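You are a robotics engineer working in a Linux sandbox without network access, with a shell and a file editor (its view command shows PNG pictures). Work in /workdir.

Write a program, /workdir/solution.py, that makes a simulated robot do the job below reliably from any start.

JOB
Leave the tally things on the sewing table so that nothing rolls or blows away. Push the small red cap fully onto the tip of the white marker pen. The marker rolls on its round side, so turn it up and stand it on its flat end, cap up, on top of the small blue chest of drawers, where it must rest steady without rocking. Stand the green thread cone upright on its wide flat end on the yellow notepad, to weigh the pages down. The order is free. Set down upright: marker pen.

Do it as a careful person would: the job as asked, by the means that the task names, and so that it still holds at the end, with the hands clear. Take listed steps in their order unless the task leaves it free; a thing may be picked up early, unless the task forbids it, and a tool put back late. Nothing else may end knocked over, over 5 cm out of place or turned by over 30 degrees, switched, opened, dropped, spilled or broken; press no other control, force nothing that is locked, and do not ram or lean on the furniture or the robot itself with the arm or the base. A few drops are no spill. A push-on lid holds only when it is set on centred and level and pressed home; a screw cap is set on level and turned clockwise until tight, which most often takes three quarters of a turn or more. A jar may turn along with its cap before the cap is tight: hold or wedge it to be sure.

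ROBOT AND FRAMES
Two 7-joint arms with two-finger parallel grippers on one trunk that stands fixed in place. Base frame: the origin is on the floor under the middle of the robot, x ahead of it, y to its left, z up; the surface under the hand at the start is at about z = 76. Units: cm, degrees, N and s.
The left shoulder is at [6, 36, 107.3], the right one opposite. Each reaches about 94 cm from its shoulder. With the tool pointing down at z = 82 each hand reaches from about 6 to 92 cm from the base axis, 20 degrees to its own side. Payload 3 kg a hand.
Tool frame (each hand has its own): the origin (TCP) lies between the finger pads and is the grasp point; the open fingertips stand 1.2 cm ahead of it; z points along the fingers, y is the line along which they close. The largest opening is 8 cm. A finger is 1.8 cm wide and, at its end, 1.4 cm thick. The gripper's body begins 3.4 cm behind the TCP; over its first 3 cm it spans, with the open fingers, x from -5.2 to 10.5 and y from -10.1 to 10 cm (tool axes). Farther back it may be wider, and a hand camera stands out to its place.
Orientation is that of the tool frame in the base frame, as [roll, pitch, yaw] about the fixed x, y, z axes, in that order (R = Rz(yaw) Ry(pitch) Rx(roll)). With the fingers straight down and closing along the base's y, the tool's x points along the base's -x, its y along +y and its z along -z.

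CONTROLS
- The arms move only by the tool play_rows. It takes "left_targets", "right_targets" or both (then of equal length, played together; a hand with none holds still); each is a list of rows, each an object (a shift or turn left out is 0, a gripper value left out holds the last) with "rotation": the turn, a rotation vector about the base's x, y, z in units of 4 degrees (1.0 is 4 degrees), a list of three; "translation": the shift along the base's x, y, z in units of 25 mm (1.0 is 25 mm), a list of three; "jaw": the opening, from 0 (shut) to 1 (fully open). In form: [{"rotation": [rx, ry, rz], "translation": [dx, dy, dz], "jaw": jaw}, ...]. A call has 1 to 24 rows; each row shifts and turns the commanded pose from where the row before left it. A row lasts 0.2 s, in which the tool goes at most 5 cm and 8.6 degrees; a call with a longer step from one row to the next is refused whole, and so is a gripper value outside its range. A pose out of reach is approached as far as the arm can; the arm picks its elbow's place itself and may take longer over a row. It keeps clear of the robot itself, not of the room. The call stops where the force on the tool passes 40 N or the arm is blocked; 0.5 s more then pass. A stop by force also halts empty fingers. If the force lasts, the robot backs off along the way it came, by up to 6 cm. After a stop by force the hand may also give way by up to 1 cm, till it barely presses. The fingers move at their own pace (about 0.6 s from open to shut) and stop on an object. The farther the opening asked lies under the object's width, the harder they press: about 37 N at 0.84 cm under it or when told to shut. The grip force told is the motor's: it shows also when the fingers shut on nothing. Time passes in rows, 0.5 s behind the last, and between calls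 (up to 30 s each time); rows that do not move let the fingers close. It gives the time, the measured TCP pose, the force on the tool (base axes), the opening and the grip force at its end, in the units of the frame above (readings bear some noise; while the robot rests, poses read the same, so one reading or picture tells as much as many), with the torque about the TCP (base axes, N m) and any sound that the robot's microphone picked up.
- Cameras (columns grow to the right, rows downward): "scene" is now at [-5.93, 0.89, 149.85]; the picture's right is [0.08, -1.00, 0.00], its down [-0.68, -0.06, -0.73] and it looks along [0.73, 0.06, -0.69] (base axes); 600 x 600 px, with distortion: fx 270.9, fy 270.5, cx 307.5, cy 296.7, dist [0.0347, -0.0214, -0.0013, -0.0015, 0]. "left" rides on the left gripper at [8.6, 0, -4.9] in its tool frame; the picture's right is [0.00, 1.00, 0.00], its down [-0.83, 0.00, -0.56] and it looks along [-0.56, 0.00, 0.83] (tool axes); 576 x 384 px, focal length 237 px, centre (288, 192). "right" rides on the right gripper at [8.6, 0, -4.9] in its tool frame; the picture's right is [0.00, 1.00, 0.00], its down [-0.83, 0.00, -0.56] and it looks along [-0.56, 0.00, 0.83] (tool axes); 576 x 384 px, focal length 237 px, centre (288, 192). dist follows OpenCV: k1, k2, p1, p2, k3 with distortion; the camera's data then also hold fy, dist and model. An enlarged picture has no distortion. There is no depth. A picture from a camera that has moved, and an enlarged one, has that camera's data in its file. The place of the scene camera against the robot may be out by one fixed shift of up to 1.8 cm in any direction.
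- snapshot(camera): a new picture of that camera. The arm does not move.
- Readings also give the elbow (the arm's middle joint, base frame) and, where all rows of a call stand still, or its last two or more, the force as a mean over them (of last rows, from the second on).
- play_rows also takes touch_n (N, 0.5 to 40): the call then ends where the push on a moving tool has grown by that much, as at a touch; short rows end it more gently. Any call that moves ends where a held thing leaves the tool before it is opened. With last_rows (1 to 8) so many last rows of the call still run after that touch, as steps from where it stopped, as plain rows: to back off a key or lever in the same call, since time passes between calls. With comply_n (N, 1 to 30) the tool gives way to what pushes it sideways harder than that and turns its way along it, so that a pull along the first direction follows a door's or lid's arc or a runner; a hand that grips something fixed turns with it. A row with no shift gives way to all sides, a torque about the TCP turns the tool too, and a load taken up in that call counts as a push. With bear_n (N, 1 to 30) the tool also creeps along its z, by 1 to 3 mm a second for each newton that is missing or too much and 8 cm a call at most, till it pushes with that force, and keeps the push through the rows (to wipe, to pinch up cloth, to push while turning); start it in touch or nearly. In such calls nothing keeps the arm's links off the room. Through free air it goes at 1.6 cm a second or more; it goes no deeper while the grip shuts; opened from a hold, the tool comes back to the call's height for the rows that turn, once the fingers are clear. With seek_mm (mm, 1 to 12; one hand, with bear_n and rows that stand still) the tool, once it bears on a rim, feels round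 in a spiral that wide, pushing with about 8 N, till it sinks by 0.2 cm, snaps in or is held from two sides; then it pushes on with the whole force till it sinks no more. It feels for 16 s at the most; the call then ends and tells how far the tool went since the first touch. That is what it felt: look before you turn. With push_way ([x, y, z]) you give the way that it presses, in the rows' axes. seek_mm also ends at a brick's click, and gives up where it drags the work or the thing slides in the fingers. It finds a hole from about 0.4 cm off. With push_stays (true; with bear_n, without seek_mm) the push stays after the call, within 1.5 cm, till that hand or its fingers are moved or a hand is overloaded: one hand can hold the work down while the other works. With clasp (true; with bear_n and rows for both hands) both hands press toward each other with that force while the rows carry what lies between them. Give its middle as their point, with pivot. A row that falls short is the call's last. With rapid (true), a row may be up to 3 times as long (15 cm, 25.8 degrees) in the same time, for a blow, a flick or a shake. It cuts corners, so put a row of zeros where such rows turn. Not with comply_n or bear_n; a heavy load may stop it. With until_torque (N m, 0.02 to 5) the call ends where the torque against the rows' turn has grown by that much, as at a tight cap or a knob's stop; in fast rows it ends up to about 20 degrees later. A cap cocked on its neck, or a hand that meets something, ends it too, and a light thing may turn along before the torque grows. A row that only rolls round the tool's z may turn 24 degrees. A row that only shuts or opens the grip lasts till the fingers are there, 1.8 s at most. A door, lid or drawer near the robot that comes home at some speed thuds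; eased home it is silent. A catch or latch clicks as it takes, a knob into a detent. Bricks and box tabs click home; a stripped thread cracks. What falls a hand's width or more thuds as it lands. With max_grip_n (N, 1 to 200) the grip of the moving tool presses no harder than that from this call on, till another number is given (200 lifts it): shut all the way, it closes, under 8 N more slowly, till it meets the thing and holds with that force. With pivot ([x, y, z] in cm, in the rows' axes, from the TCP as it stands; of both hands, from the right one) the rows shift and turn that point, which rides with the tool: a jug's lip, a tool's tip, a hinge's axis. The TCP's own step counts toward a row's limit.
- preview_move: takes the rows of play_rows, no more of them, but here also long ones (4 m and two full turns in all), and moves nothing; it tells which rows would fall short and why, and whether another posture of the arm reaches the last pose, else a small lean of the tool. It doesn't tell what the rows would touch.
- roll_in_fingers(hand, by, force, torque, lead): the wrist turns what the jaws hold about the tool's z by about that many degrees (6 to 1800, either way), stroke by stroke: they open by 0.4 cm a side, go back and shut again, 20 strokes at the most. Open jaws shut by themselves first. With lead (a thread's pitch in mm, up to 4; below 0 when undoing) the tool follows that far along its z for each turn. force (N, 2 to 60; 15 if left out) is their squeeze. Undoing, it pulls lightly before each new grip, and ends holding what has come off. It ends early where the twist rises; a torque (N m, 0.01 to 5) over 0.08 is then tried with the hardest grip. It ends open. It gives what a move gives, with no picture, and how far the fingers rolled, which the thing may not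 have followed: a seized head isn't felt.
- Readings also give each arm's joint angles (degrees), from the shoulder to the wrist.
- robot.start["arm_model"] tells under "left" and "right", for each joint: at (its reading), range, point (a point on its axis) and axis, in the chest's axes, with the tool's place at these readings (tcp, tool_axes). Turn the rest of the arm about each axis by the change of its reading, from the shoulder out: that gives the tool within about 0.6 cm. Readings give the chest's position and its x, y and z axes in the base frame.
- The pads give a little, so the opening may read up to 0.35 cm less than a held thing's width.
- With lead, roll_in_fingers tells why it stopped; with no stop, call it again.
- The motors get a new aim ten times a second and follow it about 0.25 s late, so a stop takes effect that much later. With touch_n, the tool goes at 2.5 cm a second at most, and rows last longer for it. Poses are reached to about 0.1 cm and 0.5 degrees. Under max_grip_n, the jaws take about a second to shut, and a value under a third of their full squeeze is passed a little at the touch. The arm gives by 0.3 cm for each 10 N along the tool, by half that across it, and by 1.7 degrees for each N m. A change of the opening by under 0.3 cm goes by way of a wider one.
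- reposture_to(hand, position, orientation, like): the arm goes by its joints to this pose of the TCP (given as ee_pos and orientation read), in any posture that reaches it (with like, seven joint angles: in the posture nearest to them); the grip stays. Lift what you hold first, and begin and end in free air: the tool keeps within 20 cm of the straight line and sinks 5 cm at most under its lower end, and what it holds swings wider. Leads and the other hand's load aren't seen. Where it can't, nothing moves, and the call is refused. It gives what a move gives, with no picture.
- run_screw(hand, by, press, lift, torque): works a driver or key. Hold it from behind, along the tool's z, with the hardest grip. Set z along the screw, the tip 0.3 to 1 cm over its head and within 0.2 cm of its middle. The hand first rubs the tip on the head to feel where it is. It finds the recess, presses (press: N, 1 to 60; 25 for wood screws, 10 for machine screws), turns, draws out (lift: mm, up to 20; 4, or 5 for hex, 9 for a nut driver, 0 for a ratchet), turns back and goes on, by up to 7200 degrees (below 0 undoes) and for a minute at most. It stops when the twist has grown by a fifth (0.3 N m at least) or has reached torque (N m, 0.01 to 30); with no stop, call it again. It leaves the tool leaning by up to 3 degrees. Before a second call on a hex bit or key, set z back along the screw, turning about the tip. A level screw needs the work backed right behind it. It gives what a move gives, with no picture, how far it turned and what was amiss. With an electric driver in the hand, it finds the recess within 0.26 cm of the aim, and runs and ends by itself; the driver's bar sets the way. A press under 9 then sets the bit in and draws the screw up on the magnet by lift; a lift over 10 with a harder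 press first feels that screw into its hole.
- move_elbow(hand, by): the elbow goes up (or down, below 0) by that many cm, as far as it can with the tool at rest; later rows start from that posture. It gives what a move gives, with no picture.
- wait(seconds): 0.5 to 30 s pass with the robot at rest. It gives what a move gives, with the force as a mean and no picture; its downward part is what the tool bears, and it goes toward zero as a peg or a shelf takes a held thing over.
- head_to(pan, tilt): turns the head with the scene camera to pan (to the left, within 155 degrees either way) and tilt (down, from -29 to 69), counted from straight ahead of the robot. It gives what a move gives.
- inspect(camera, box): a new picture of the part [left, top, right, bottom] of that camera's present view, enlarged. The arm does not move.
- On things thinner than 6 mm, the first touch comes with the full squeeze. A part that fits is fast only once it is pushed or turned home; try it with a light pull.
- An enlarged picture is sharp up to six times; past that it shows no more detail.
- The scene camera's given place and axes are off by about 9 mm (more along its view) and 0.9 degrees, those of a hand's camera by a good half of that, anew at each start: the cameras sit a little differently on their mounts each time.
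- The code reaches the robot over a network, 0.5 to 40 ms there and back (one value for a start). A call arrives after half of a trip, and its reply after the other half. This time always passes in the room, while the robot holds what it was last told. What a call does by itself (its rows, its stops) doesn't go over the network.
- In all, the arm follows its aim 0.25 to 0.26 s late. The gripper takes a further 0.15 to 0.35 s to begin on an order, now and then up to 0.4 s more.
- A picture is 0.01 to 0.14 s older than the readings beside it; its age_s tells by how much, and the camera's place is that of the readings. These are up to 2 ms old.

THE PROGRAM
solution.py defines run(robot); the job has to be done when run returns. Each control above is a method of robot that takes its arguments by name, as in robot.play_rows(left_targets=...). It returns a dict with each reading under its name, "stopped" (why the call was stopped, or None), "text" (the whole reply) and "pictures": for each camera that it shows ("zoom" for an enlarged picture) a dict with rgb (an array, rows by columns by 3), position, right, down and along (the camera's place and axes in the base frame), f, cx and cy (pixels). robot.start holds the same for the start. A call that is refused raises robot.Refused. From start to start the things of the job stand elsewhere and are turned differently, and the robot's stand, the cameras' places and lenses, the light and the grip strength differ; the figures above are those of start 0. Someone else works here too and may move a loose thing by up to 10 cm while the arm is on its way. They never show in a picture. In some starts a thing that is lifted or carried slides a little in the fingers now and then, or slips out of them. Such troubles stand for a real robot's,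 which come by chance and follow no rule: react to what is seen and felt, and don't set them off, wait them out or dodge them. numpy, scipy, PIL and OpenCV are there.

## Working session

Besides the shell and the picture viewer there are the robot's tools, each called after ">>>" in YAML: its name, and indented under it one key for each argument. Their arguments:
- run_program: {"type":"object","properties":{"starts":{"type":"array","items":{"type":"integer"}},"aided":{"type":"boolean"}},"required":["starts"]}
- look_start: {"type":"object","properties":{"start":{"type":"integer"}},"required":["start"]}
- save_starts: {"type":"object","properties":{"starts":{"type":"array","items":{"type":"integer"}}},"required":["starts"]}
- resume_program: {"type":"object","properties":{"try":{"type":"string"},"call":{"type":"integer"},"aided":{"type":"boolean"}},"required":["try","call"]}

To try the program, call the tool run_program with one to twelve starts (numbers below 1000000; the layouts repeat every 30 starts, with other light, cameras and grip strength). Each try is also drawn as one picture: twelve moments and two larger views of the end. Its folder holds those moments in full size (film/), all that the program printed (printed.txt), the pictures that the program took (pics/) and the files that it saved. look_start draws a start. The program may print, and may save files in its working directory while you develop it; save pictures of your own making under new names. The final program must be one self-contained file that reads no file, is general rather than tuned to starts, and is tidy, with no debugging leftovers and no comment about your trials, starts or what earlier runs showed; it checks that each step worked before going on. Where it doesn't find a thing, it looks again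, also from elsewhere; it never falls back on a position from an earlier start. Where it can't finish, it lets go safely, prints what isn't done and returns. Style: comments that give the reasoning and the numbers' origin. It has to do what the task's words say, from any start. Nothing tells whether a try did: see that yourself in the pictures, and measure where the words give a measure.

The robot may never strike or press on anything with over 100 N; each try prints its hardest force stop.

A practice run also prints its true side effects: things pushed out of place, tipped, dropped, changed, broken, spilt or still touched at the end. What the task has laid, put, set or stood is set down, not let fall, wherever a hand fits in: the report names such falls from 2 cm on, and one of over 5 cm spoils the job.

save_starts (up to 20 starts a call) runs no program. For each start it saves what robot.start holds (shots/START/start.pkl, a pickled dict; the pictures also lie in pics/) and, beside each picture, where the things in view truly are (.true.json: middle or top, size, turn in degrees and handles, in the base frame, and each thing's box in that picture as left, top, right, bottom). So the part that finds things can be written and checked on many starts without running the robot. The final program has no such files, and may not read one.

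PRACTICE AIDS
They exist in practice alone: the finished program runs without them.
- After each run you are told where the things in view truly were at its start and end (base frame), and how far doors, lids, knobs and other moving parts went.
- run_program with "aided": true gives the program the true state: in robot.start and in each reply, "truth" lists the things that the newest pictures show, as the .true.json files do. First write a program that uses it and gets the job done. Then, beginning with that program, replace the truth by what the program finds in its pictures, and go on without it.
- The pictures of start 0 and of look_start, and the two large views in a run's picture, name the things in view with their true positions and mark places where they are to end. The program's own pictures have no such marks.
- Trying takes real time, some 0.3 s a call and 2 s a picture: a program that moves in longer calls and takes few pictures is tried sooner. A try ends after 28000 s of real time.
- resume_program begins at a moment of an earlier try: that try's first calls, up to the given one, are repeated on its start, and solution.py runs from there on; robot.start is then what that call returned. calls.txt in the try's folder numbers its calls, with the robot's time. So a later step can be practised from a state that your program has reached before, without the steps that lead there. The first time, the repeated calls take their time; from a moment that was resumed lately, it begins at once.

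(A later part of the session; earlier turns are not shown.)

>>> run_program:
  starts: [50,51,53,56,57,58,59,60,61,63,64,65]
  aided: true

```text
start 50: the program ran to its end; ended at 213 s after 134 calls; force stops 0; side effects: none; picture: runs/031_start50/film.png
truly, at the start (base frame, cm): marker pen middle [61.9, 35.9, 76.9], turned 124.0 degrees; small parts chest middle [79.1, 14.9, 82.1], turned 84.0 degrees; green thread cone middle [56.1, -12.8, 82.0], turned -30.0 degrees; tally pad middle [92.0, -22.2, 76.4], turned -85.0 degrees; marker cap middle [58.0, 24.8, 78.3], turned 180.0 degrees; red thread cone middle [73.5, 1.0, 89.0], turned 180.0 degrees; upper parts drawer middle [79.2, 15.6, 83.7], slid to 0.0 (shut 0.0, open 11.0); handwheel middle [88.3, 24.5, 96.2], turned to 0.0 degrees (shut 0.0, open 360.0); lower parts drawer middle [79.2, 15.6, 77.9], slid to 0.0 (shut 0.0, open 11.0)
truly, at the end (base frame, cm): marker pen middle [78.9, 15.4, 94.3], turned -50.0 degrees; small parts chest middle [79.1, 14.9, 82.1], turned 84.0 degrees; green thread cone middle [91.1, -22.4, 82.8], turned -105.0 degrees; tally pad middle [92.0, -22.2, 76.4], turned -85.0 degrees; marker cap middle [79.1, 15.3, 99.3], turned -105.0 degrees; red thread cone middle [73.5, 1.0, 89.0], turned 180.0 degrees; handwheel middle [88.3, 24.5, 96.2], turned to 0.0 degrees (shut 0.0, open 360.0); upper parts drawer middle [79.2, 15.6, 83.7], slid to 0.0 (shut 0.0, open 11.0)
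truly, parts that move: upper parts drawer slides from 0 (shut) to 110 (open) mm: 0 at the start, 0 to 0 on the way, 0 at the end; handwheel turns from 0 (shut) to 360 (open) degrees: 0 at the start, 0 to 0 on the way, 0 at the end; lower parts drawer slides from 0 (shut) to 110 (open) mm: 0 at the start, 0 to 0 on the way, 0 at the end; bobbin winder latch turns from -35 (shut) to 10 (open) degrees: -35 at the start, -35 to -35 on the way, -35 at the end; reverse lever turns from 0 (shut) to 25 (open) degrees: -0 at the start, -0 to -0 on the way, -0 at the end; stitch length dial turns from -105 (shut) to 105 (open) degrees: -15 at the start, -15 to -15 on the way, -15 at the end; bobbin winder spindle turns from 0 (shut) to 360 (open) degrees: 0 at the start, 0 to 0 on the way, 0 at the end; speed dial turns from -90 (shut) to 90 (open) degrees: 0 at the start, 0 to 0 on the way, 0 at the end
Done.

start 51: the program ran to its end; ended at 203 s after 124 calls; force stops 0; side effects: none; picture: runs/031_start51/film.png
truly, at the start (base frame, cm): marker pen middle [61.9, 30.9, 76.9], turned 124.0 degrees; small parts chest middle [79.3, 12.4, 82.1], turned 120.0 degrees; green thread cone middle [59.4, -34.6, 82.0], turned -171.0 degrees; tally pad middle [81.4, -25.8, 76.4], turned -86.0 degrees; red thread cone middle [73.5, -4.0, 89.0], turned 180.0 degrees; handwheel middle [88.3, 19.5, 96.2], turned to 0.0 degrees (shut 0.0, open 360.0); marker cap middle [58.0, 19.8, 78.3], turned 180.0 degrees; upper parts drawer middle [78.9, 13.0, 83.7], slid to 0.0 (shut 0.0, open 11.0); lower parts drawer middle [78.9, 13.0, 77.9], slid to 0.0 (shut 0.0, open 11.0); stitch length dial middle [96.5, 25.6, 92.8], turned to -15.0 degrees (shut -105.0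, open 105.0); reverse lever middle [96.3, 26.0, 86.8], turned to -0.0 degrees (shut 0.0, open 25.0)
truly, at the end (base frame, cm): marker pen middle [79.5, 12.3, 94.3], turned -82.0 degrees; small parts chest middle [79.3, 12.4, 82.1], turned 120.0 degrees; green thread cone middle [80.5, -26.3, 82.8], turned 144.0 degrees; tally pad middle [81.4, -25.8, 76.4], turned -86.0 degrees; marker cap middle [79.6, 12.2, 99.3], turned -127.0 degrees; red thread cone middle [73.5, -4.0, 89.0], turned 180.0 degrees; handwheel middle [88.3, 19.5, 96.2], turned to 0.0 degrees (shut 0.0, open 360.0); speed dial middle [93.9, 23.5, 103.7], turned to 0.0 degrees (shut -90.0, open 90.0); bobbin winder latch middle [93.3, 16.9, 102.0], turned to -35.0 degrees (shut -35.0, open 10.0); upper parts drawer middle [78.9, 13.0, 83.7], slid to 0.0 (shut 0.0, open 11.0); bobbin winder spindle middle [96.5, 17.4, 101.4], turned to 0.0 degrees (shut 0.0, open 360.0); lower parts drawer middle [78.9, 13.0, 77.9], slid to 0.0 (shut 0.0, open 11.0); stitch length dial middle [96.5, 25.6, 92.8], turned to -15.0 degrees (shut -105.0, open 105.0); reverse lever middle [96.3, 26.0, 86.8], turned to -0.0 degrees (shut 0.0, open 25.0)
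truly, parts that move: handwheel turns from 0 (shut) to 360 (open) degrees: 0 at the start, 0 to 0 on the way, 0 at the end; upper parts drawer slides from 0 (shut) to 110 (open) mm: 0 at the start, 0 to 0 on the way, 0 at the end; lower parts drawer slides from 0 (shut) to 110 (open) mm: 0 at the start, 0 to 0 on the way, 0 at the end; stitch length dial turns from -105 (shut) to 105 (open) degrees: -15 at the start, -15 to -15 on the way, -15 at the end; reverse lever turns from 0 (shut) to 25 (open) degrees: -0 at the start, -0 to -0 on the way, -0 at the end; power switch turns from -40 (shut) to 40 (open) degrees: 40 at the start, 40 to 40 on the way, 40 at the end; bobbin winder latch turns from -35 (shut) to 10 (open) degrees: -35 at the start, -35 to -35 on the way, -35 at the end; needle lamp switch turns from -40 (shut) to 40 (open) degrees: -40 at the start, -40 to -40 on the way, -40 at the end
Done.

start 53: the program ran to its end; ended at 197 s after 121 calls; force stops 0; side effects: none; picture: runs/031_start53/film.png
truly, at the start (base frame, cm): marker pen middle [66.9, 25.9, 76.9], turned 124.0 degrees; small parts chest middle [82.0, 7.5, 82.1], turned -53.0 degrees; green thread cone middle [64.0, -31.4, 82.0], turned 22.0 degrees; tally pad middle [85.9, -34.0, 76.4], turned 87.0 degrees; marker cap middle [63.0, 14.8, 78.3], turned 180.0 degrees; red thread cone middle [78.5, -9.0, 89.0], turned 180.0 degrees
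truly, at the end (base frame, cm): marker pen middle [81.5, 7.8, 94.3], turned -72.0 degrees; small parts chest middle [82.0, 7.5, 82.1], turned -53.0 degrees; green thread cone middle [87.6, -34.2, 82.8], turned -22.0 degrees; tally pad middle [85.9, -34.0, 76.4], turned 87.0 degrees; marker cap middle [81.7, 7.6, 99.3], turned -128.0 degrees; red thread cone middle [78.5, -9.0, 89.0], turned 180.0 degrees
truly, parts that move: lower parts drawer slides from 0 (shut) to 110 (open) mm: 0 at the start, 0 to 0 on the way, 0 at the end; upper parts drawer slides from 0 (shut) to 110 (open) mm: 0 at the start, 0 to 0 on the way, 0 at the end; handwheel turns from 0 (shut) to 360 (open) degrees: 0 at the start, 0 to 0 on the way, 0 at the end; reverse lever turns from 0 (shut) to 25 (open) degrees: -0 at the start, -0 to -0 on the way, -0 at the end; stitch length dial turns from -105 (shut) to 105 (open) degrees: -15 at the start, -15 to -15 on the way, -15 at the end; power switch turns from -40 (shut) to 40 (open) degrees: 40 at the start, 40 to 40 on the way, 40 at the end; speed dial turns from -90 (shut) to 90 (open) degrees: 0 at the start, 0 to 0 on the way, 0 at the end
Done.

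start 56: the program ran to its end; ended at 241 s after 149 calls; force stops 0; side effects: none; picture: runs/031_start56/film.png
truly, at the start (base frame, cm): marker pen middle [66.8, 35.9, 76.9], turned 124.0 degrees; small parts chest middle [83.5, 15.7, 82.1], turned 98.0 degrees; green thread cone middle [61.6, -9.2, 82.0], turned 38.0 degrees; tally pad middle [82.2, -23.4, 76.4], turned -174.0 degrees; marker cap middle [63.0, 24.8, 78.3], turned -180.0 degrees; red thread cone middle [78.5, 1.0, 89.0], turned -180.0 degrees; upper parts drawer middle [83.4, 16.4, 83.7], slid to 0.0 (shut 0.0, open 11.0)
truly, at the end (base frame, cm): marker pen middle [83.4, 15.8, 94.3], turned -79.0 degrees; small parts chest middle [83.5, 15.7, 82.1], turned 98.0 degrees; green thread cone middle [81.6, -22.5, 82.8], turned -1.0 degrees; tally pad middle [82.2, -23.4, 76.4], turned -174.0 degrees; red thread cone middle [78.5, 1.0, 89.0], turned -180.0 degrees; marker cap middle [83.6, 15.7, 99.3], turned -126.0 degrees
truly, parts that move: upper parts drawer slides from 0 (shut) to 110 (open) mm: 0 at the start, 0 to 0 on the way, 0 at the end; lower parts drawer slides from 0 (shut) to 110 (open) mm: 0 at the start, 0 to 0 on the way, 0 at the end; handwheel turns from 0 (shut) to 360 (open) degrees: 0 at the start, 0 to 0 on the way, 0 at the end; reverse lever turns from 0 (shut) to 25 (open) degrees: -0 at the start, -0 to -0 on the way, -0 at the end; stitch length dial turns from -105 (shut) to 105 (open) degrees: -15 at the start, -15 to -15 on the way, -15 at the end; bobbin winder latch turns from -35 (shut) to 10 (open) degrees: -35 at the start, -35 to -35 on the way, -35 at the end; needle lamp switch turns from -40 (shut) to 40 (open) degrees: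 -40 at the start, -40 to -40 on the way, -40 at the end; speed dial turns from -90 (shut) to 90 (open) degrees: 0 at the start, 0 to 0 on the way, 0 at the end
Setback: the green cone is no longer in the fingers.
Done.
#22 SLIP green cone by [-3.68 -0.32  2.2 ] z [67.3, -13.2, 82.0] tilt 0 open 4.35 F 0.1 t=35.8

start 57: the program ran to its end; ended at 254 s after 154 calls; force stops 0; side effects: none; picture: runs/031_start57/film.png
truly, at the start (base frame, cm): marker pen middle [61.9, 30.9, 76.9], turned 124.0 degrees; small parts chest middle [78.4, 25.6, 82.1], turned -90.0 degrees; green thread cone middle [62.3, -14.0, 82.0], turned -26.0 degrees; tally pad middle [79.9, -20.4, 76.4], turned 3.0 degrees; marker cap middle [58.0, 19.8, 78.3], turned 180.0 degrees; upper parts drawer middle [78.4, 24.8, 83.7], slid to 0.0 (shut 0.0, open 11.0); red thread cone middle [73.5, -4.0, 89.0], turned 180.0 degrees; handwheel middle [88.3, 19.5, 96.2], turned to 0.0 degrees (shut 0.0, open 360.0); lower parts drawer middle [78.4, 24.8, 77.9], slid to 0.0 (shut 0.0, open 11.0); bobbin winder latch middle [93.3, 16.9, 102.0], turned to -35.0 degrees (shut -35.0, open 10.0); stitch length dial middle [96.5, 25.6, 92.8], turned to -15.0 degrees (shut -105.0, open 105.0)
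truly, at the end (base frame, cm): marker pen middle [78.7, 25.6, 94.3], turned -115.0 degrees; small parts chest middle [78.4, 25.6, 82.1], turned -90.0 degrees; green thread cone middle [80.2, -21.9, 82.8], turned -55.0 degrees; tally pad middle [79.9, -20.4, 76.4], turned 3.0 degrees; marker cap middle [78.6, 25.5, 99.3], turned 121.0 degrees; red thread cone middle [73.5, -4.0, 89.0], turned 180.0 degrees; upper parts drawer middle [78.4, 24.8, 83.7], slid to 0.0 (shut 0.0, open 11.0); handwheel middle [88.3, 19.5, 96.2], turned to 0.0 degrees (shut 0.0, open 360.0); speed dial middle [93.9, 23.5, 103.7], turned to 0.0 degrees (shut -90.0, open 90.0); bobbin winder latch middle [93.3, 16.9, 102.0], turned to -35.0 degrees (shut -35.0, open 10.0); lower parts drawer middle [78.4, 24.8, 77.9], slid to 0.0 (shut 0.0, open 11.0); bobbin winder spindle middle [96.5, 17.4, 101.4], turned to 0.0 degrees (shut 0.0, open 360.0)
truly, parts that move: upper parts drawer slides from 0 (shut) to 110 (open) mm: 0 at the start, 0 to 0 on the way, 0 at the end; handwheel turns from 0 (shut) to 360 (open) degrees: 0 at the start, 0 to 0 on the way, 0 at the end; lower parts drawer slides from 0 (shut) to 110 (open) mm: 0 at the start, 0 to 0 on the way, 0 at the end; bobbin winder latch turns from -35 (shut) to 10 (open) degrees: -35 at the start, -35 to -35 on the way, -35 at the end; stitch length dial turns from -105 (shut) to 105 (open) degrees: -15 at the start, -15 to -15 on the way, -15 at the end; reverse lever turns from 0 (shut) to 25 (open) degrees: -0 at the start, -0 to -0 on the way, -0 at the end; bobbin winder spindle turns from 0 (shut) to 360 (open) degrees: 0 at the start, 0 to 0 on the way, 0 at the end; speed dial turns from -90 (shut) to 90 (open) degrees: 0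 at the start, 0 to 0 on the way, 0 at the end
Setback: the marker pen has been moved.
Setback: the marker pen is no longer in the fingers.
Done.
#53 MOVED marker pen [61.9, 30.9, 76.9] 124.0 -> [58.6, 35.4, 76.9] 100.0 tilt 90 t=78.0
#72 SLIP marker pen by [1.04 0.16 6.12] z [58.1, 35.5, 76.9] tilt 90 open 0.01 F 20.2 t=110.4

start 58: the program ran to its end; ended at 261 s after 149 calls; force stops 0; side effects: none; picture: runs/031_start58/film.png
truly, at the start (base frame, cm): marker pen middle [61.9, 30.9, 76.9], turned 124.0 degrees; small parts chest middle [77.3, 14.7, 82.1], turned -88.0 degrees; green thread cone middle [55.8, -32.6, 82.0], turned -38.0 degrees; tally pad middle [73.4, -26.1, 76.4], turned -176.0 degrees; marker cap middle [58.0, 19.8, 78.3], turned 180.0 degrees; red thread cone middle [73.5, -4.0, 89.0], turned 180.0 degrees; upper parts drawer middle [77.3, 13.9, 83.7], slid to 0.0 (shut 0.0, open 11.0); lower parts drawer middle [77.3, 13.9, 77.9], slid to 0.0 (shut 0.0, open 11.0); handwheel middle [88.3, 19.5, 96.2], turned to 0.0 degrees (shut 0.0, open 360.0)
truly, at the end (base frame, cm): marker pen middle [78.1, 14.3, 94.3], turned -45.0 degrees; small parts chest middle [77.3, 14.7, 82.1], turned -88.0 degrees; green thread cone middle [70.8, -26.2, 82.8], turned -64.0 degrees; tally pad middle [73.4, -26.1, 76.4], turned -176.0 degrees; marker cap middle [78.2, 14.2, 99.3], turned -113.0 degrees; red thread cone middle [73.5, -4.0, 89.0], turned 180.0 degrees; upper parts drawer middle [77.3, 13.9, 83.7], slid to 0.0 (shut 0.0, open 11.0); handwheel middle [88.3, 19.5, 96.2], turned to 0.0 degrees (shut 0.0, open 360.0); lower parts drawer middle [77.3, 13.9, 77.9], slid to 0.0 (shut 0.0, open 11.0)
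truly, parts that move: upper parts drawer slides from 0 (shut) to 110 (open) mm: 0 at the start, 0 to 0 on the way, 0 at the end; lower parts drawer slides from 0 (shut) to 110 (open) mm: 0 at the start, 0 to 0 on the way, 0 at the end; handwheel turns from 0 (shut) to 360 (open) degrees: 0 at the start, 0 to 0 on the way, 0 at the end; reverse lever turns from 0 (shut) to 25 (open) degrees: -0 at the start, -0 to -0 on the way, -0 at the end; bobbin winder latch turns from -35 (shut) to 10 (open) degrees: -35 at the start, -35 to -35 on the way, -35 at the end; stitch length dial turns from -105 (shut) to 105 (open) degrees: -15 at the start, -15 to -15 on the way, -15 at the end; power switch turns from -40 (shut) to 40 (open) degrees: 40 at the start, 40 to 40 on the way, 40 at the end; speed dial turns from -90 (shut) to 90 (open) degrees: 0 at the start, 0 to 0 on the way, 0 at the end
Setback: the green cone is no longer in the fingers.
Setback: the marker pen is no longer in the fingers.
Done.
#31 SLIP green cone by [-3.38 -1.19  2.77] z [70.8, -26.1, 82.8] tilt 0 open 0.0 F 16.7 t=42.8
#49 SLIP marker pen by [1.94 0.05 6.04] z [61.8, 31.1, 76.9] tilt 90 open 0.0 F 17.8 t=77.7

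start 59: the program ran to its end; ended at 237 s after 143 calls; force stops 0; side effects: none; picture: runs/031_start59/film.png
truly, at the start (base frame, cm): marker pen middle [61.9, 25.9, 76.9], turned 124.0 degrees; small parts chest middle [80.5, 18.0, 82.1], turned -85.0 degrees; green thread cone middle [57.0, -36.2, 82.0], turned 29.0 degrees; tally pad middle [89.4, -31.9, 76.4], turned -6.0 degrees; red thread cone middle [73.5, -9.0, 89.0], turned 180.0 degrees; handwheel middle [88.3, 14.5, 96.2], turned to 0.0 degrees (shut 0.0, open 360.0); speed dial middle [93.9, 18.5, 103.7], turned to 0.0 degrees (shut -90.0, open 90.0); upper parts drawer middle [80.6, 17.2, 83.7], slid to 0.0 (shut 0.0, open 11.0); marker cap middle [58.0, 14.8, 78.3], turned 180.0 degrees; bobbin winder latch middle [93.3, 11.9, 102.0], turned to -35.0 degrees (shut -35.0, open 10.0); bobbin winder spindle middle [96.5, 12.4, 101.4], turned to 0.0 degrees (shut 0.0, open 360.0); stitch length dial middle [96.5, 20.6, 92.8], turned to -15.0 degrees (shut -105.0, open 105.0); lower parts drawer middle [80.6, 17.2, 77.9], slid to 0.0 (shut 0.0, open 11.0); reverse lever middle [96.3, 21.0, 86.8], turned to -0.0 degrees (shut 0.0, open 25.0)
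truly, at the end (base frame, cm): marker pen middle [80.5, 18.4, 94.3], turned -137.0 degrees; small parts chest middle [80.5, 18.0, 82.1], turned -85.0 degrees; green thread cone middle [89.0, -32.9, 82.8], turned -46.0 degrees; tally pad middle [89.4, -31.9, 76.4], turned -6.0 degrees; marker cap middle [80.7, 18.3, 99.3], turned -114.0 degrees; red thread cone middle [73.5, -9.0, 89.0], turned 180.0 degrees; handwheel middle [88.3, 14.5, 96.2], turned to 0.0 degrees (shut 0.0, open 360.0); speed dial middle [93.9, 18.5, 103.7], turned to 0.0 degrees (shut -90.0, open 90.0); bobbin winder latch middle [93.3, 11.9, 102.0], turned to -35.0 degrees (shut -35.0, open 10.0); upper parts drawer middle [80.6, 17.2, 83.7], slid to 0.0 (shut 0.0, open 11.0); bobbin winder spindle middle [96.5, 12.4, 101.4], turned to 0.0 degrees (shut 0.0, open 360.0); stitch button middle [100.2, 18.0, 102.5], slid to -0.0 (shut 0.0, open 0.3); stitch length dial middle [96.5, 20.6, 92.8], turned to -15.0 degrees (shut -105.0, open 105.0); lower parts drawer middle [80.6, 17.2, 77.9], slid to 0.0 (shut 0.0, open 11.0); reverse lever middle [96.3, 21.0, 86.8], turned to -0.0 degrees (shut 0.0, open 25.0)
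truly, parts that move: handwheel turns from 0 (shut) to 360 (open) degrees: 0 at the start, 0 to 0 on the way, 0 at the end; speed dial turns from -90 (shut) to 90 (open) degrees: 0 at the start, 0 to 0 on the way, 0 at the end; upper parts drawer slides from 0 (shut) to 110 (open) mm: 0 at the start, 0 to 0 on the way, 0 at the end; bobbin winder latch turns from -35 (shut) to 10 (open) degrees: -35 at the start, -35 to -35 on the way, -35 at the end; bobbin winder spindle turns from 0 (shut) to 360 (open) degrees: 0 at the start, 0 to 0 on the way, 0 at the end; stitch length dial turns from -105 (shut) to 105 (open) degrees: -15 at the start, -15 to -15 on the way, -15 at the end; lower parts drawer slides from 0 (shut) to 110 (open) mm: 0 at the start, 0 to 0 on the way, 0 at the end; reverse lever turns from 0 (shut) to 25 (open) degrees: -0 at the start, -0 to -0 on the way, -0 at the end
Done.
#93 SLIP cap by [-0.69  0.03  1.48] z [58.2, 18.2, 82.1] tilt 2 open 1.65 F 28.2 t=145.0

start 60: the program ran to its end; ended at 206 s after 126 calls; force stops 0; side effects: none; picture: runs/031_start60/film.png
truly, at the start (base frame, cm): marker pen middle [61.9, 25.9, 76.9], turned 124.0 degrees; small parts chest middle [79.3, 28.1, 82.1], turned -99.0 degrees; green thread cone middle [54.9, -26.2, 82.0], turned -90.0 degrees; tally pad middle [77.0, -28.2, 76.4], turned 179.0 degrees; red thread cone middle [73.5, -9.0, 89.0], turned 180.0 degrees; marker cap middle [58.0, 14.8, 78.3], turned 180.0 degrees; upper parts drawer middle [79.2, 27.3, 83.7], slid to 0.0 (shut 0.0, open 11.0); handwheel middle [88.3, 14.5, 96.2], turned to 0.0 degrees (shut 0.0, open 360.0); spare presser foot middle [75.8, 26.6, 78.1], turned -99.0 degrees; lower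 parts drawer middle [79.2, 27.3, 77.9], slid to 0.0 (shut 0.0, open 11.0)
truly, at the end (base frame, cm): marker pen middle [79.4, 29.0, 94.3], turned 116.0 degrees; small parts chest middle [79.3, 28.1, 82.1], turned -99.0 degrees; green thread cone middle [77.3, -26.8, 82.8], turned -151.0 degrees; tally pad middle [77.0, -28.2, 76.4], turned 179.0 degrees; red thread cone middle [73.5, -9.0, 89.0], turned 180.0 degrees; marker cap middle [79.2, 29.0, 99.3], turned 105.0 degrees; handwheel middle [88.3, 14.5, 96.2], turned to 0.0 degrees (shut 0.0, open 360.0); upper parts drawer middle [79.2, 27.3, 83.7], slid to 0.0 (shut 0.0, open 11.0)
truly, parts that move: upper parts drawer slides from 0 (shut) to 110 (open) mm: 0 at the start, 0 to 0 on the way, 0 at the end; handwheel turns from 0 (shut) to 360 (open) degrees: 0 at the start, 0 to 0 on the way, 0 at the end; lower parts drawer slides from 0 (shut) to 110 (open) mm: 0 at the start, 0 to 0 on the way, 0 at the end; reverse lever turns from 0 (shut) to 25 (open) degrees: -0 at the start, -0 to -0 on the way, -0 at the end; stitch length dial turns from -105 (shut) to 105 (open) degrees: -15 at the start, -15 to -15 on the way, -15 at the end; power switch turns from -40 (shut) to 40 (open) degrees: 40 at the start, 40 to 40 on the way, 40 at the end
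Done.

start 61: the program ran to its end; ended at 205 s after 127 calls; force stops 0; side effects: none; picture: runs/031_start61/film.png
truly, at the start (base frame, cm): marker pen middle [61.9, 30.9, 76.9], turned 124.0 degrees; small parts chest middle [78.5, 12.6, 82.1], turned 126.0 degrees; green thread cone middle [55.0, -27.3, 82.0], turned -87.0 degrees; tally pad middle [81.7, -22.1, 76.4], turned -177.0 degrees; marker cap middle [58.0, 19.8, 78.3], turned 180.0 degrees; upper parts drawer middle [78.1, 13.2, 83.7], slid to 0.0 (shut 0.0, open 11.0); handwheel middle [88.3, 19.5, 96.2], turned to 0.0 degrees (shut 0.0, open 360.0); lower parts drawer middle [78.1, 13.2, 77.9], slid to 0.0 (shut 0.0, open 11.0); red thread cone middle [73.5, -4.0, 89.0], turned 180.0 degrees; bobbin winder latch middle [93.3, 16.9, 102.0], turned to -35.0 degrees (shut -35.0, open 10.0); stitch length dial middle [96.5, 25.6, 92.8], turned to -15.0 degrees (shut -105.0, open 105.0); reverse lever middle [96.3, 26.0, 86.8], turned to -0.0 degrees (shut 0.0, open 25.0)
truly, at the end (base frame, cm): marker pen middle [78.5, 12.9, 94.3], turned -93.0 degrees; small parts chest middle [78.5, 12.6, 82.1], turned 126.0 degrees; green thread cone middle [80.8, -20.9, 82.8], turned -147.0 degrees; tally pad middle [81.7, -22.1, 76.4], turned -177.0 degrees; marker cap middle [78.6, 12.8, 99.3], turned -127.0 degrees; handwheel middle [88.3, 19.5, 96.2], turned to 0.0 degrees (shut 0.0, open 360.0); upper parts drawer middle [78.1, 13.2, 83.7], slid to 0.0 (shut 0.0, open 11.0); bobbin winder latch middle [93.3, 16.9, 102.0], turned to -35.0 degrees (shut -35.0, open 10.0); red thread cone middle [73.5, -4.0, 89.0], turned 180.0 degrees; lower parts drawer middle [78.1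, 13.2, 77.9], slid to 0.0 (shut 0.0, open 11.0); stitch length dial middle [96.5, 25.6, 92.8], turned to -15.0 degrees (shut -105.0, open 105.0); reverse lever middle [96.3, 26.0, 86.8], turned to -0.0 degrees (shut 0.0, open 25.0)
truly, parts that move: upper parts drawer slides from 0 (shut) to 110 (open) mm: 0 at the start, 0 to 0 on the way, 0 at the end; handwheel turns from 0 (shut) to 360 (open) degrees: 0 at the start, 0 to 0 on the way, 0 at the end; lower parts drawer slides from 0 (shut) to 110 (open) mm: 0 at the start, 0 to 0 on the way, 0 at the end; bobbin winder latch turns from -35 (shut) to 10 (open) degrees: -35 at the start, -35 to -35 on the way, -35 at the end; stitch length dial turns from -105 (shut) to 105 (open) degrees: -15 at the start, -15 to -15 on the way, -15 at the end; reverse lever turns from 0 (shut) to 25 (open) degrees: -0 at the start, -0 to -0 on the way, -0 at the end; needle lamp switch turns from -40 (shut) to 40 (open) degrees: -40 at the start, -40 to -40 on the way, -40 at the end; speed dial turns from -90 (shut) to 90 (open) degrees: 0 at the start, 0 to 0 on the way, 0 at the end
Done.

start 63: the program ran to its end; ended at 196 s after 118 calls; force stops 0; side effects: none; picture: runs/031_start63/film.png
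truly, at the start (base frame, cm): marker pen middle [61.9, 35.9, 76.9], turned 124.0 degrees; small parts chest middle [79.4, 24.6, 82.1], turned 80.0 degrees; green thread cone middle [59.2, -25.9, 82.0], turned 170.0 degrees; tally pad middle [78.5, -18.4, 76.4], turned 13.0 degrees; red thread cone middle [73.5, 1.0, 89.0], turned 180.0 degrees; marker cap middle [58.0, 24.8, 78.3], turned 180.0 degrees; handwheel middle [88.3, 24.5, 96.2], turned to 0.0 degrees (shut 0.0, open 360.0); upper parts drawer middle [79.5, 25.3, 83.7], slid to 0.0 (shut 0.0, open 11.0); bobbin winder latch middle [93.3, 21.9, 102.0], turned to -35.0 degrees (shut -35.0, open 10.0)
truly, at the end (base frame, cm): marker pen middle [79.5, 24.5, 94.3], turned 113.0 degrees; small parts chest middle [79.4, 24.6, 82.1], turned 80.0 degrees; green thread cone middle [74.8, -21.6, 82.8], turned 140.0 degrees; tally pad middle [78.5, -18.4, 76.4], turned 13.0 degrees; marker cap middle [79.3, 24.4, 99.3], turned 124.0 degrees; red thread cone middle [73.5, 1.0, 89.0], turned 180.0 degrees; handwheel middle [88.3, 24.5, 96.2], turned to 0.0 degrees (shut 0.0, open 360.0); upper parts drawer middle [79.5, 25.3, 83.7], slid to 0.0 (shut 0.0, open 11.0); speed dial middle [93.9, 28.5, 103.7], turned to 0.0 degrees (shut -90.0, open 90.0); bobbin winder latch middle [93.3, 21.9, 102.0], turned to -35.0 degrees (shut -35.0, open 10.0); bobbin winder spindle middle [96.5, 22.4, 101.4], turned to 0.0 degrees (shut 0.0, open 360.0)
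truly, parts that move: handwheel turns from 0 (shut) to 360 (open) degrees: 0 at the start, 0 to 0 on the way, 0 at the end; upper parts drawer slides from 0 (shut) to 110 (open) mm: 0 at the start, 0 to 0 on the way, 0 at the end; bobbin winder latch turns from -35 (shut) to 10 (open) degrees: -35 at the start, -35 to -35 on the way, -35 at the end; reverse lever turns from 0 (shut) to 25 (open) degrees: -0 at the start, -0 to -0 on the way, -0 at the end; stitch length dial turns from -105 (shut) to 105 (open) degrees: -15 at the start, -15 to -15 on the way, -15 at the end; lower parts drawer slides from 0 (shut) to 110 (open) mm: 0 at the start, 0 to 0 on the way, 0 at the end; power switch turns from -40 (shut) to 40 (open) degrees: 40 at the start, 40 to 40 on the way, 40 at the end; bobbin winder spindle turns from 0 (shut) to 360 (open) degrees: 0 at the start, 0 to 0 on the way, 0 at the end
Setback: the green cone does not show in the fingers as it should.
Done.
#30 SLIP green cone by [-2.66 -0.53  2.83] z [74.2, -20.7, 82.8] tilt 0 open 5.09 F 0.0 t=39.8
#35 SLIP green cone by [-0.69  0.44 -0.48] z [74.8, -21.6, 82.8] tilt 0 open 0.0 F 23.5 t=44.2

start 64: the program ran to its end; ended at 249 s after 151 calls; force stops 0; side effects: none; picture: runs/031_start64/film.png
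truly, at the start (base frame, cm): marker pen middle [61.9, 30.9, 76.9], turned 124.0 degrees; small parts chest middle [81.9, 20.8, 82.1], turned -96.0 degrees; green thread cone middle [56.0, -16.7, 82.0], turned 17.0 degrees; tally pad middle [75.3, -28.9, 76.4], turned 5.0 degrees; handwheel middle [88.3, 19.5, 96.2], turned to 0.0 degrees (shut 0.0, open 360.0); red thread cone middle [73.5, -4.0, 89.0], turned 180.0 degrees; marker cap middle [58.0, 19.8, 78.3], turned 180.0 degrees; bobbin winder latch middle [93.3, 16.9, 102.0], turned to -35.0 degrees (shut -35.0, open 10.0); upper parts drawer middle [81.8, 20.0, 83.7], slid to 0.0 (shut 0.0, open 11.0); bobbin winder spindle middle [96.5, 17.4, 101.4], turned to 0.0 degrees (shut 0.0, open 360.0); stitch length dial middle [96.5, 25.6, 92.8], turned to -15.0 degrees (shut -105.0, open 105.0); lower parts drawer middle [81.8, 20.0, 77.9], slid to 0.0 (shut 0.0, open 11.0); reverse lever middle [96.3, 26.0, 86.8], turned to -0.0 degrees (shut 0.0, open 25.0)
truly, at the end (base frame, cm): marker pen middle [81.8, 20.5, 94.3], turned -50.0 degrees; small parts chest middle [81.9, 20.8, 82.1], turned -96.0 degrees; green thread cone middle [75.4, -30.4, 82.8], turned -32.0 degrees; tally pad middle [75.3, -28.9, 76.4], turned 5.0 degrees; marker cap middle [82.0, 20.4, 99.3], turned -114.0 degrees; handwheel middle [88.3, 19.5, 96.2], turned to 0.0 degrees (shut 0.0, open 360.0); speed dial middle [93.9, 23.5, 103.7], turned to 0.0 degrees (shut -90.0, open 90.0); red thread cone middle [73.5, -4.0, 89.0], turned 180.0 degrees; bobbin winder latch middle [93.3, 16.9, 102.0], turned to -35.0 degrees (shut -35.0, open 10.0); upper parts drawer middle [81.8, 20.0, 83.7], slid to 0.0 (shut 0.0, open 11.0); bobbin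 winder spindle middle [96.5, 17.4, 101.4], turned to 0.0 degrees (shut 0.0, open 360.0); stitch length dial middle [96.5, 25.6, 92.8], turned to -15.0 degrees (shut -105.0, open 105.0); lower parts drawer middle [81.8, 20.0, 77.9], slid to 0.0 (shut 0.0, open 11.0); reverse lever middle [96.3, 26.0, 86.8], turned to -0.0 degrees (shut 0.0, open 25.0)
truly, parts that move: handwheel turns from 0 (shut) to 360 (open) degrees: 0 at the start, 0 to 0 on the way, 0 at the end; bobbin winder latch turns from -35 (shut) to 10 (open) degrees: -35 at the start, -35 to -35 on the way, -35 at the end; upper parts drawer slides from 0 (shut) to 110 (open) mm: 0 at the start, 0 to 0 on the way, 0 at the end; bobbin winder spindle turns from 0 (shut) to 360 (open) degrees: 0 at the start, 0 to 0 on the way, 0 at the end; stitch length dial turns from -105 (shut) to 105 (open) degrees: -15 at the start, -15 to -15 on the way, -15 at the end; lower parts drawer slides from 0 (shut) to 110 (open) mm: 0 at the start, 0 to 0 on the way, 0 at the end; reverse lever turns from 0 (shut) to 25 (open) degrees: -0 at the start, -0 to -0 on the way, -0 at the end; power switch turns from -40 (shut) to 40 (open) degrees: 40 at the start, 40 to 40 on the way, 40 at the end
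Setback: the marker pen is no longer in the fingers.
Done.
#66 SLIP marker pen by [-5.48  0.45  7.41] z [58.6, 28.2, 77.0] tilt 89 open 0.01 F 25.8 t=100.5

start 65: the program ran to its end; ended at 191 s after 128 calls; force stops 0; side effects: none; picture: runs/031_start65/film.png
truly, at the start (base frame, cm): marker pen middle [61.8, 25.9, 76.9], turned 124.0 degrees; small parts chest middle [70.5, 8.1, 82.1], turned -1.0 degrees; green thread cone middle [60.0, -22.6, 82.0], turned -90.0 degrees; tally pad middle [85.7, -32.7, 76.4], turned 71.0 degrees; red thread cone middle [73.5, -9.0, 89.0], turned -180.0 degrees; marker cap middle [58.0, 14.8, 78.3], turned -180.0 degrees; handwheel middle [88.3, 14.5, 96.2], turned to 0.0 degrees (shut 0.0, open 360.0); bobbin winder latch middle [93.3, 11.9, 102.0], turned to -35.0 degrees (shut -35.0, open 10.0)
truly, at the end (base frame, cm): marker pen middle [70.4, 8.0, 94.3], turned -138.0 degrees; small parts chest middle [70.5, 8.1, 82.1], turned -1.0 degrees; green thread cone middle [86.8, -32.9, 82.8], turned -150.0 degrees; tally pad middle [85.7, -32.7, 76.4], turned 71.0 degrees; marker cap middle [70.3, 7.9, 99.3], turned 152.0 degrees; red thread cone middle [73.5, -9.0, 89.0], turned -180.0 degrees; handwheel middle [88.3, 14.5, 96.2], turned to 0.0 degrees (shut 0.0, open 360.0); bobbin winder latch middle [93.3, 11.9, 102.0], turned to -35.0 degrees (shut -35.0, open 10.0); speed dial middle [93.9, 18.6, 103.7], turned to 0.0 degrees (shut -90.0, open 90.0)
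truly, parts that move: handwheel turns from 0 (shut) to 360 (open) degrees: 0 at the start, 0 to 0 on the way, 0 at the end; bobbin winder latch turns from -35 (shut) to 10 (open) degrees: -35 at the start, -35 to -35 on the way, -35 at the end; lower parts drawer slides from 0 (shut) to 110 (open) mm: 0 at the start, 0 to 0 on the way, 0 at the end; reverse lever turns from 0 (shut) to 25 (open) degrees: -0 at the start, -0 to -0 on the way, -0 at the end; stitch length dial turns from -105 (shut) to 105 (open) degrees: -15 at the start, -15 to -15 on the way, -15 at the end; upper parts drawer slides from 0 (shut) to 110 (open) mm: 0 at the start, 0 to 0 on the way, 0 at the end; speed dial turns from -90 (shut) to 90 (open) degrees: 0 at the start, 0 to 0 on the way, 0 at the end
Done.
```

```bash
cat /tmp/m0 | grep -v ' ok .* n0 '; wc -l /tmp/m0; pgrep -fa t_moved
```

```text
41 /tmp/m0
2048 sh -c python3 t_moved.py 0 cone cap; python3 t_moved.py 2 pen; python3 t_moved.py 3 pen; python3 t_moved.py 1 cone; python3 t_moved.py 4 pen
```

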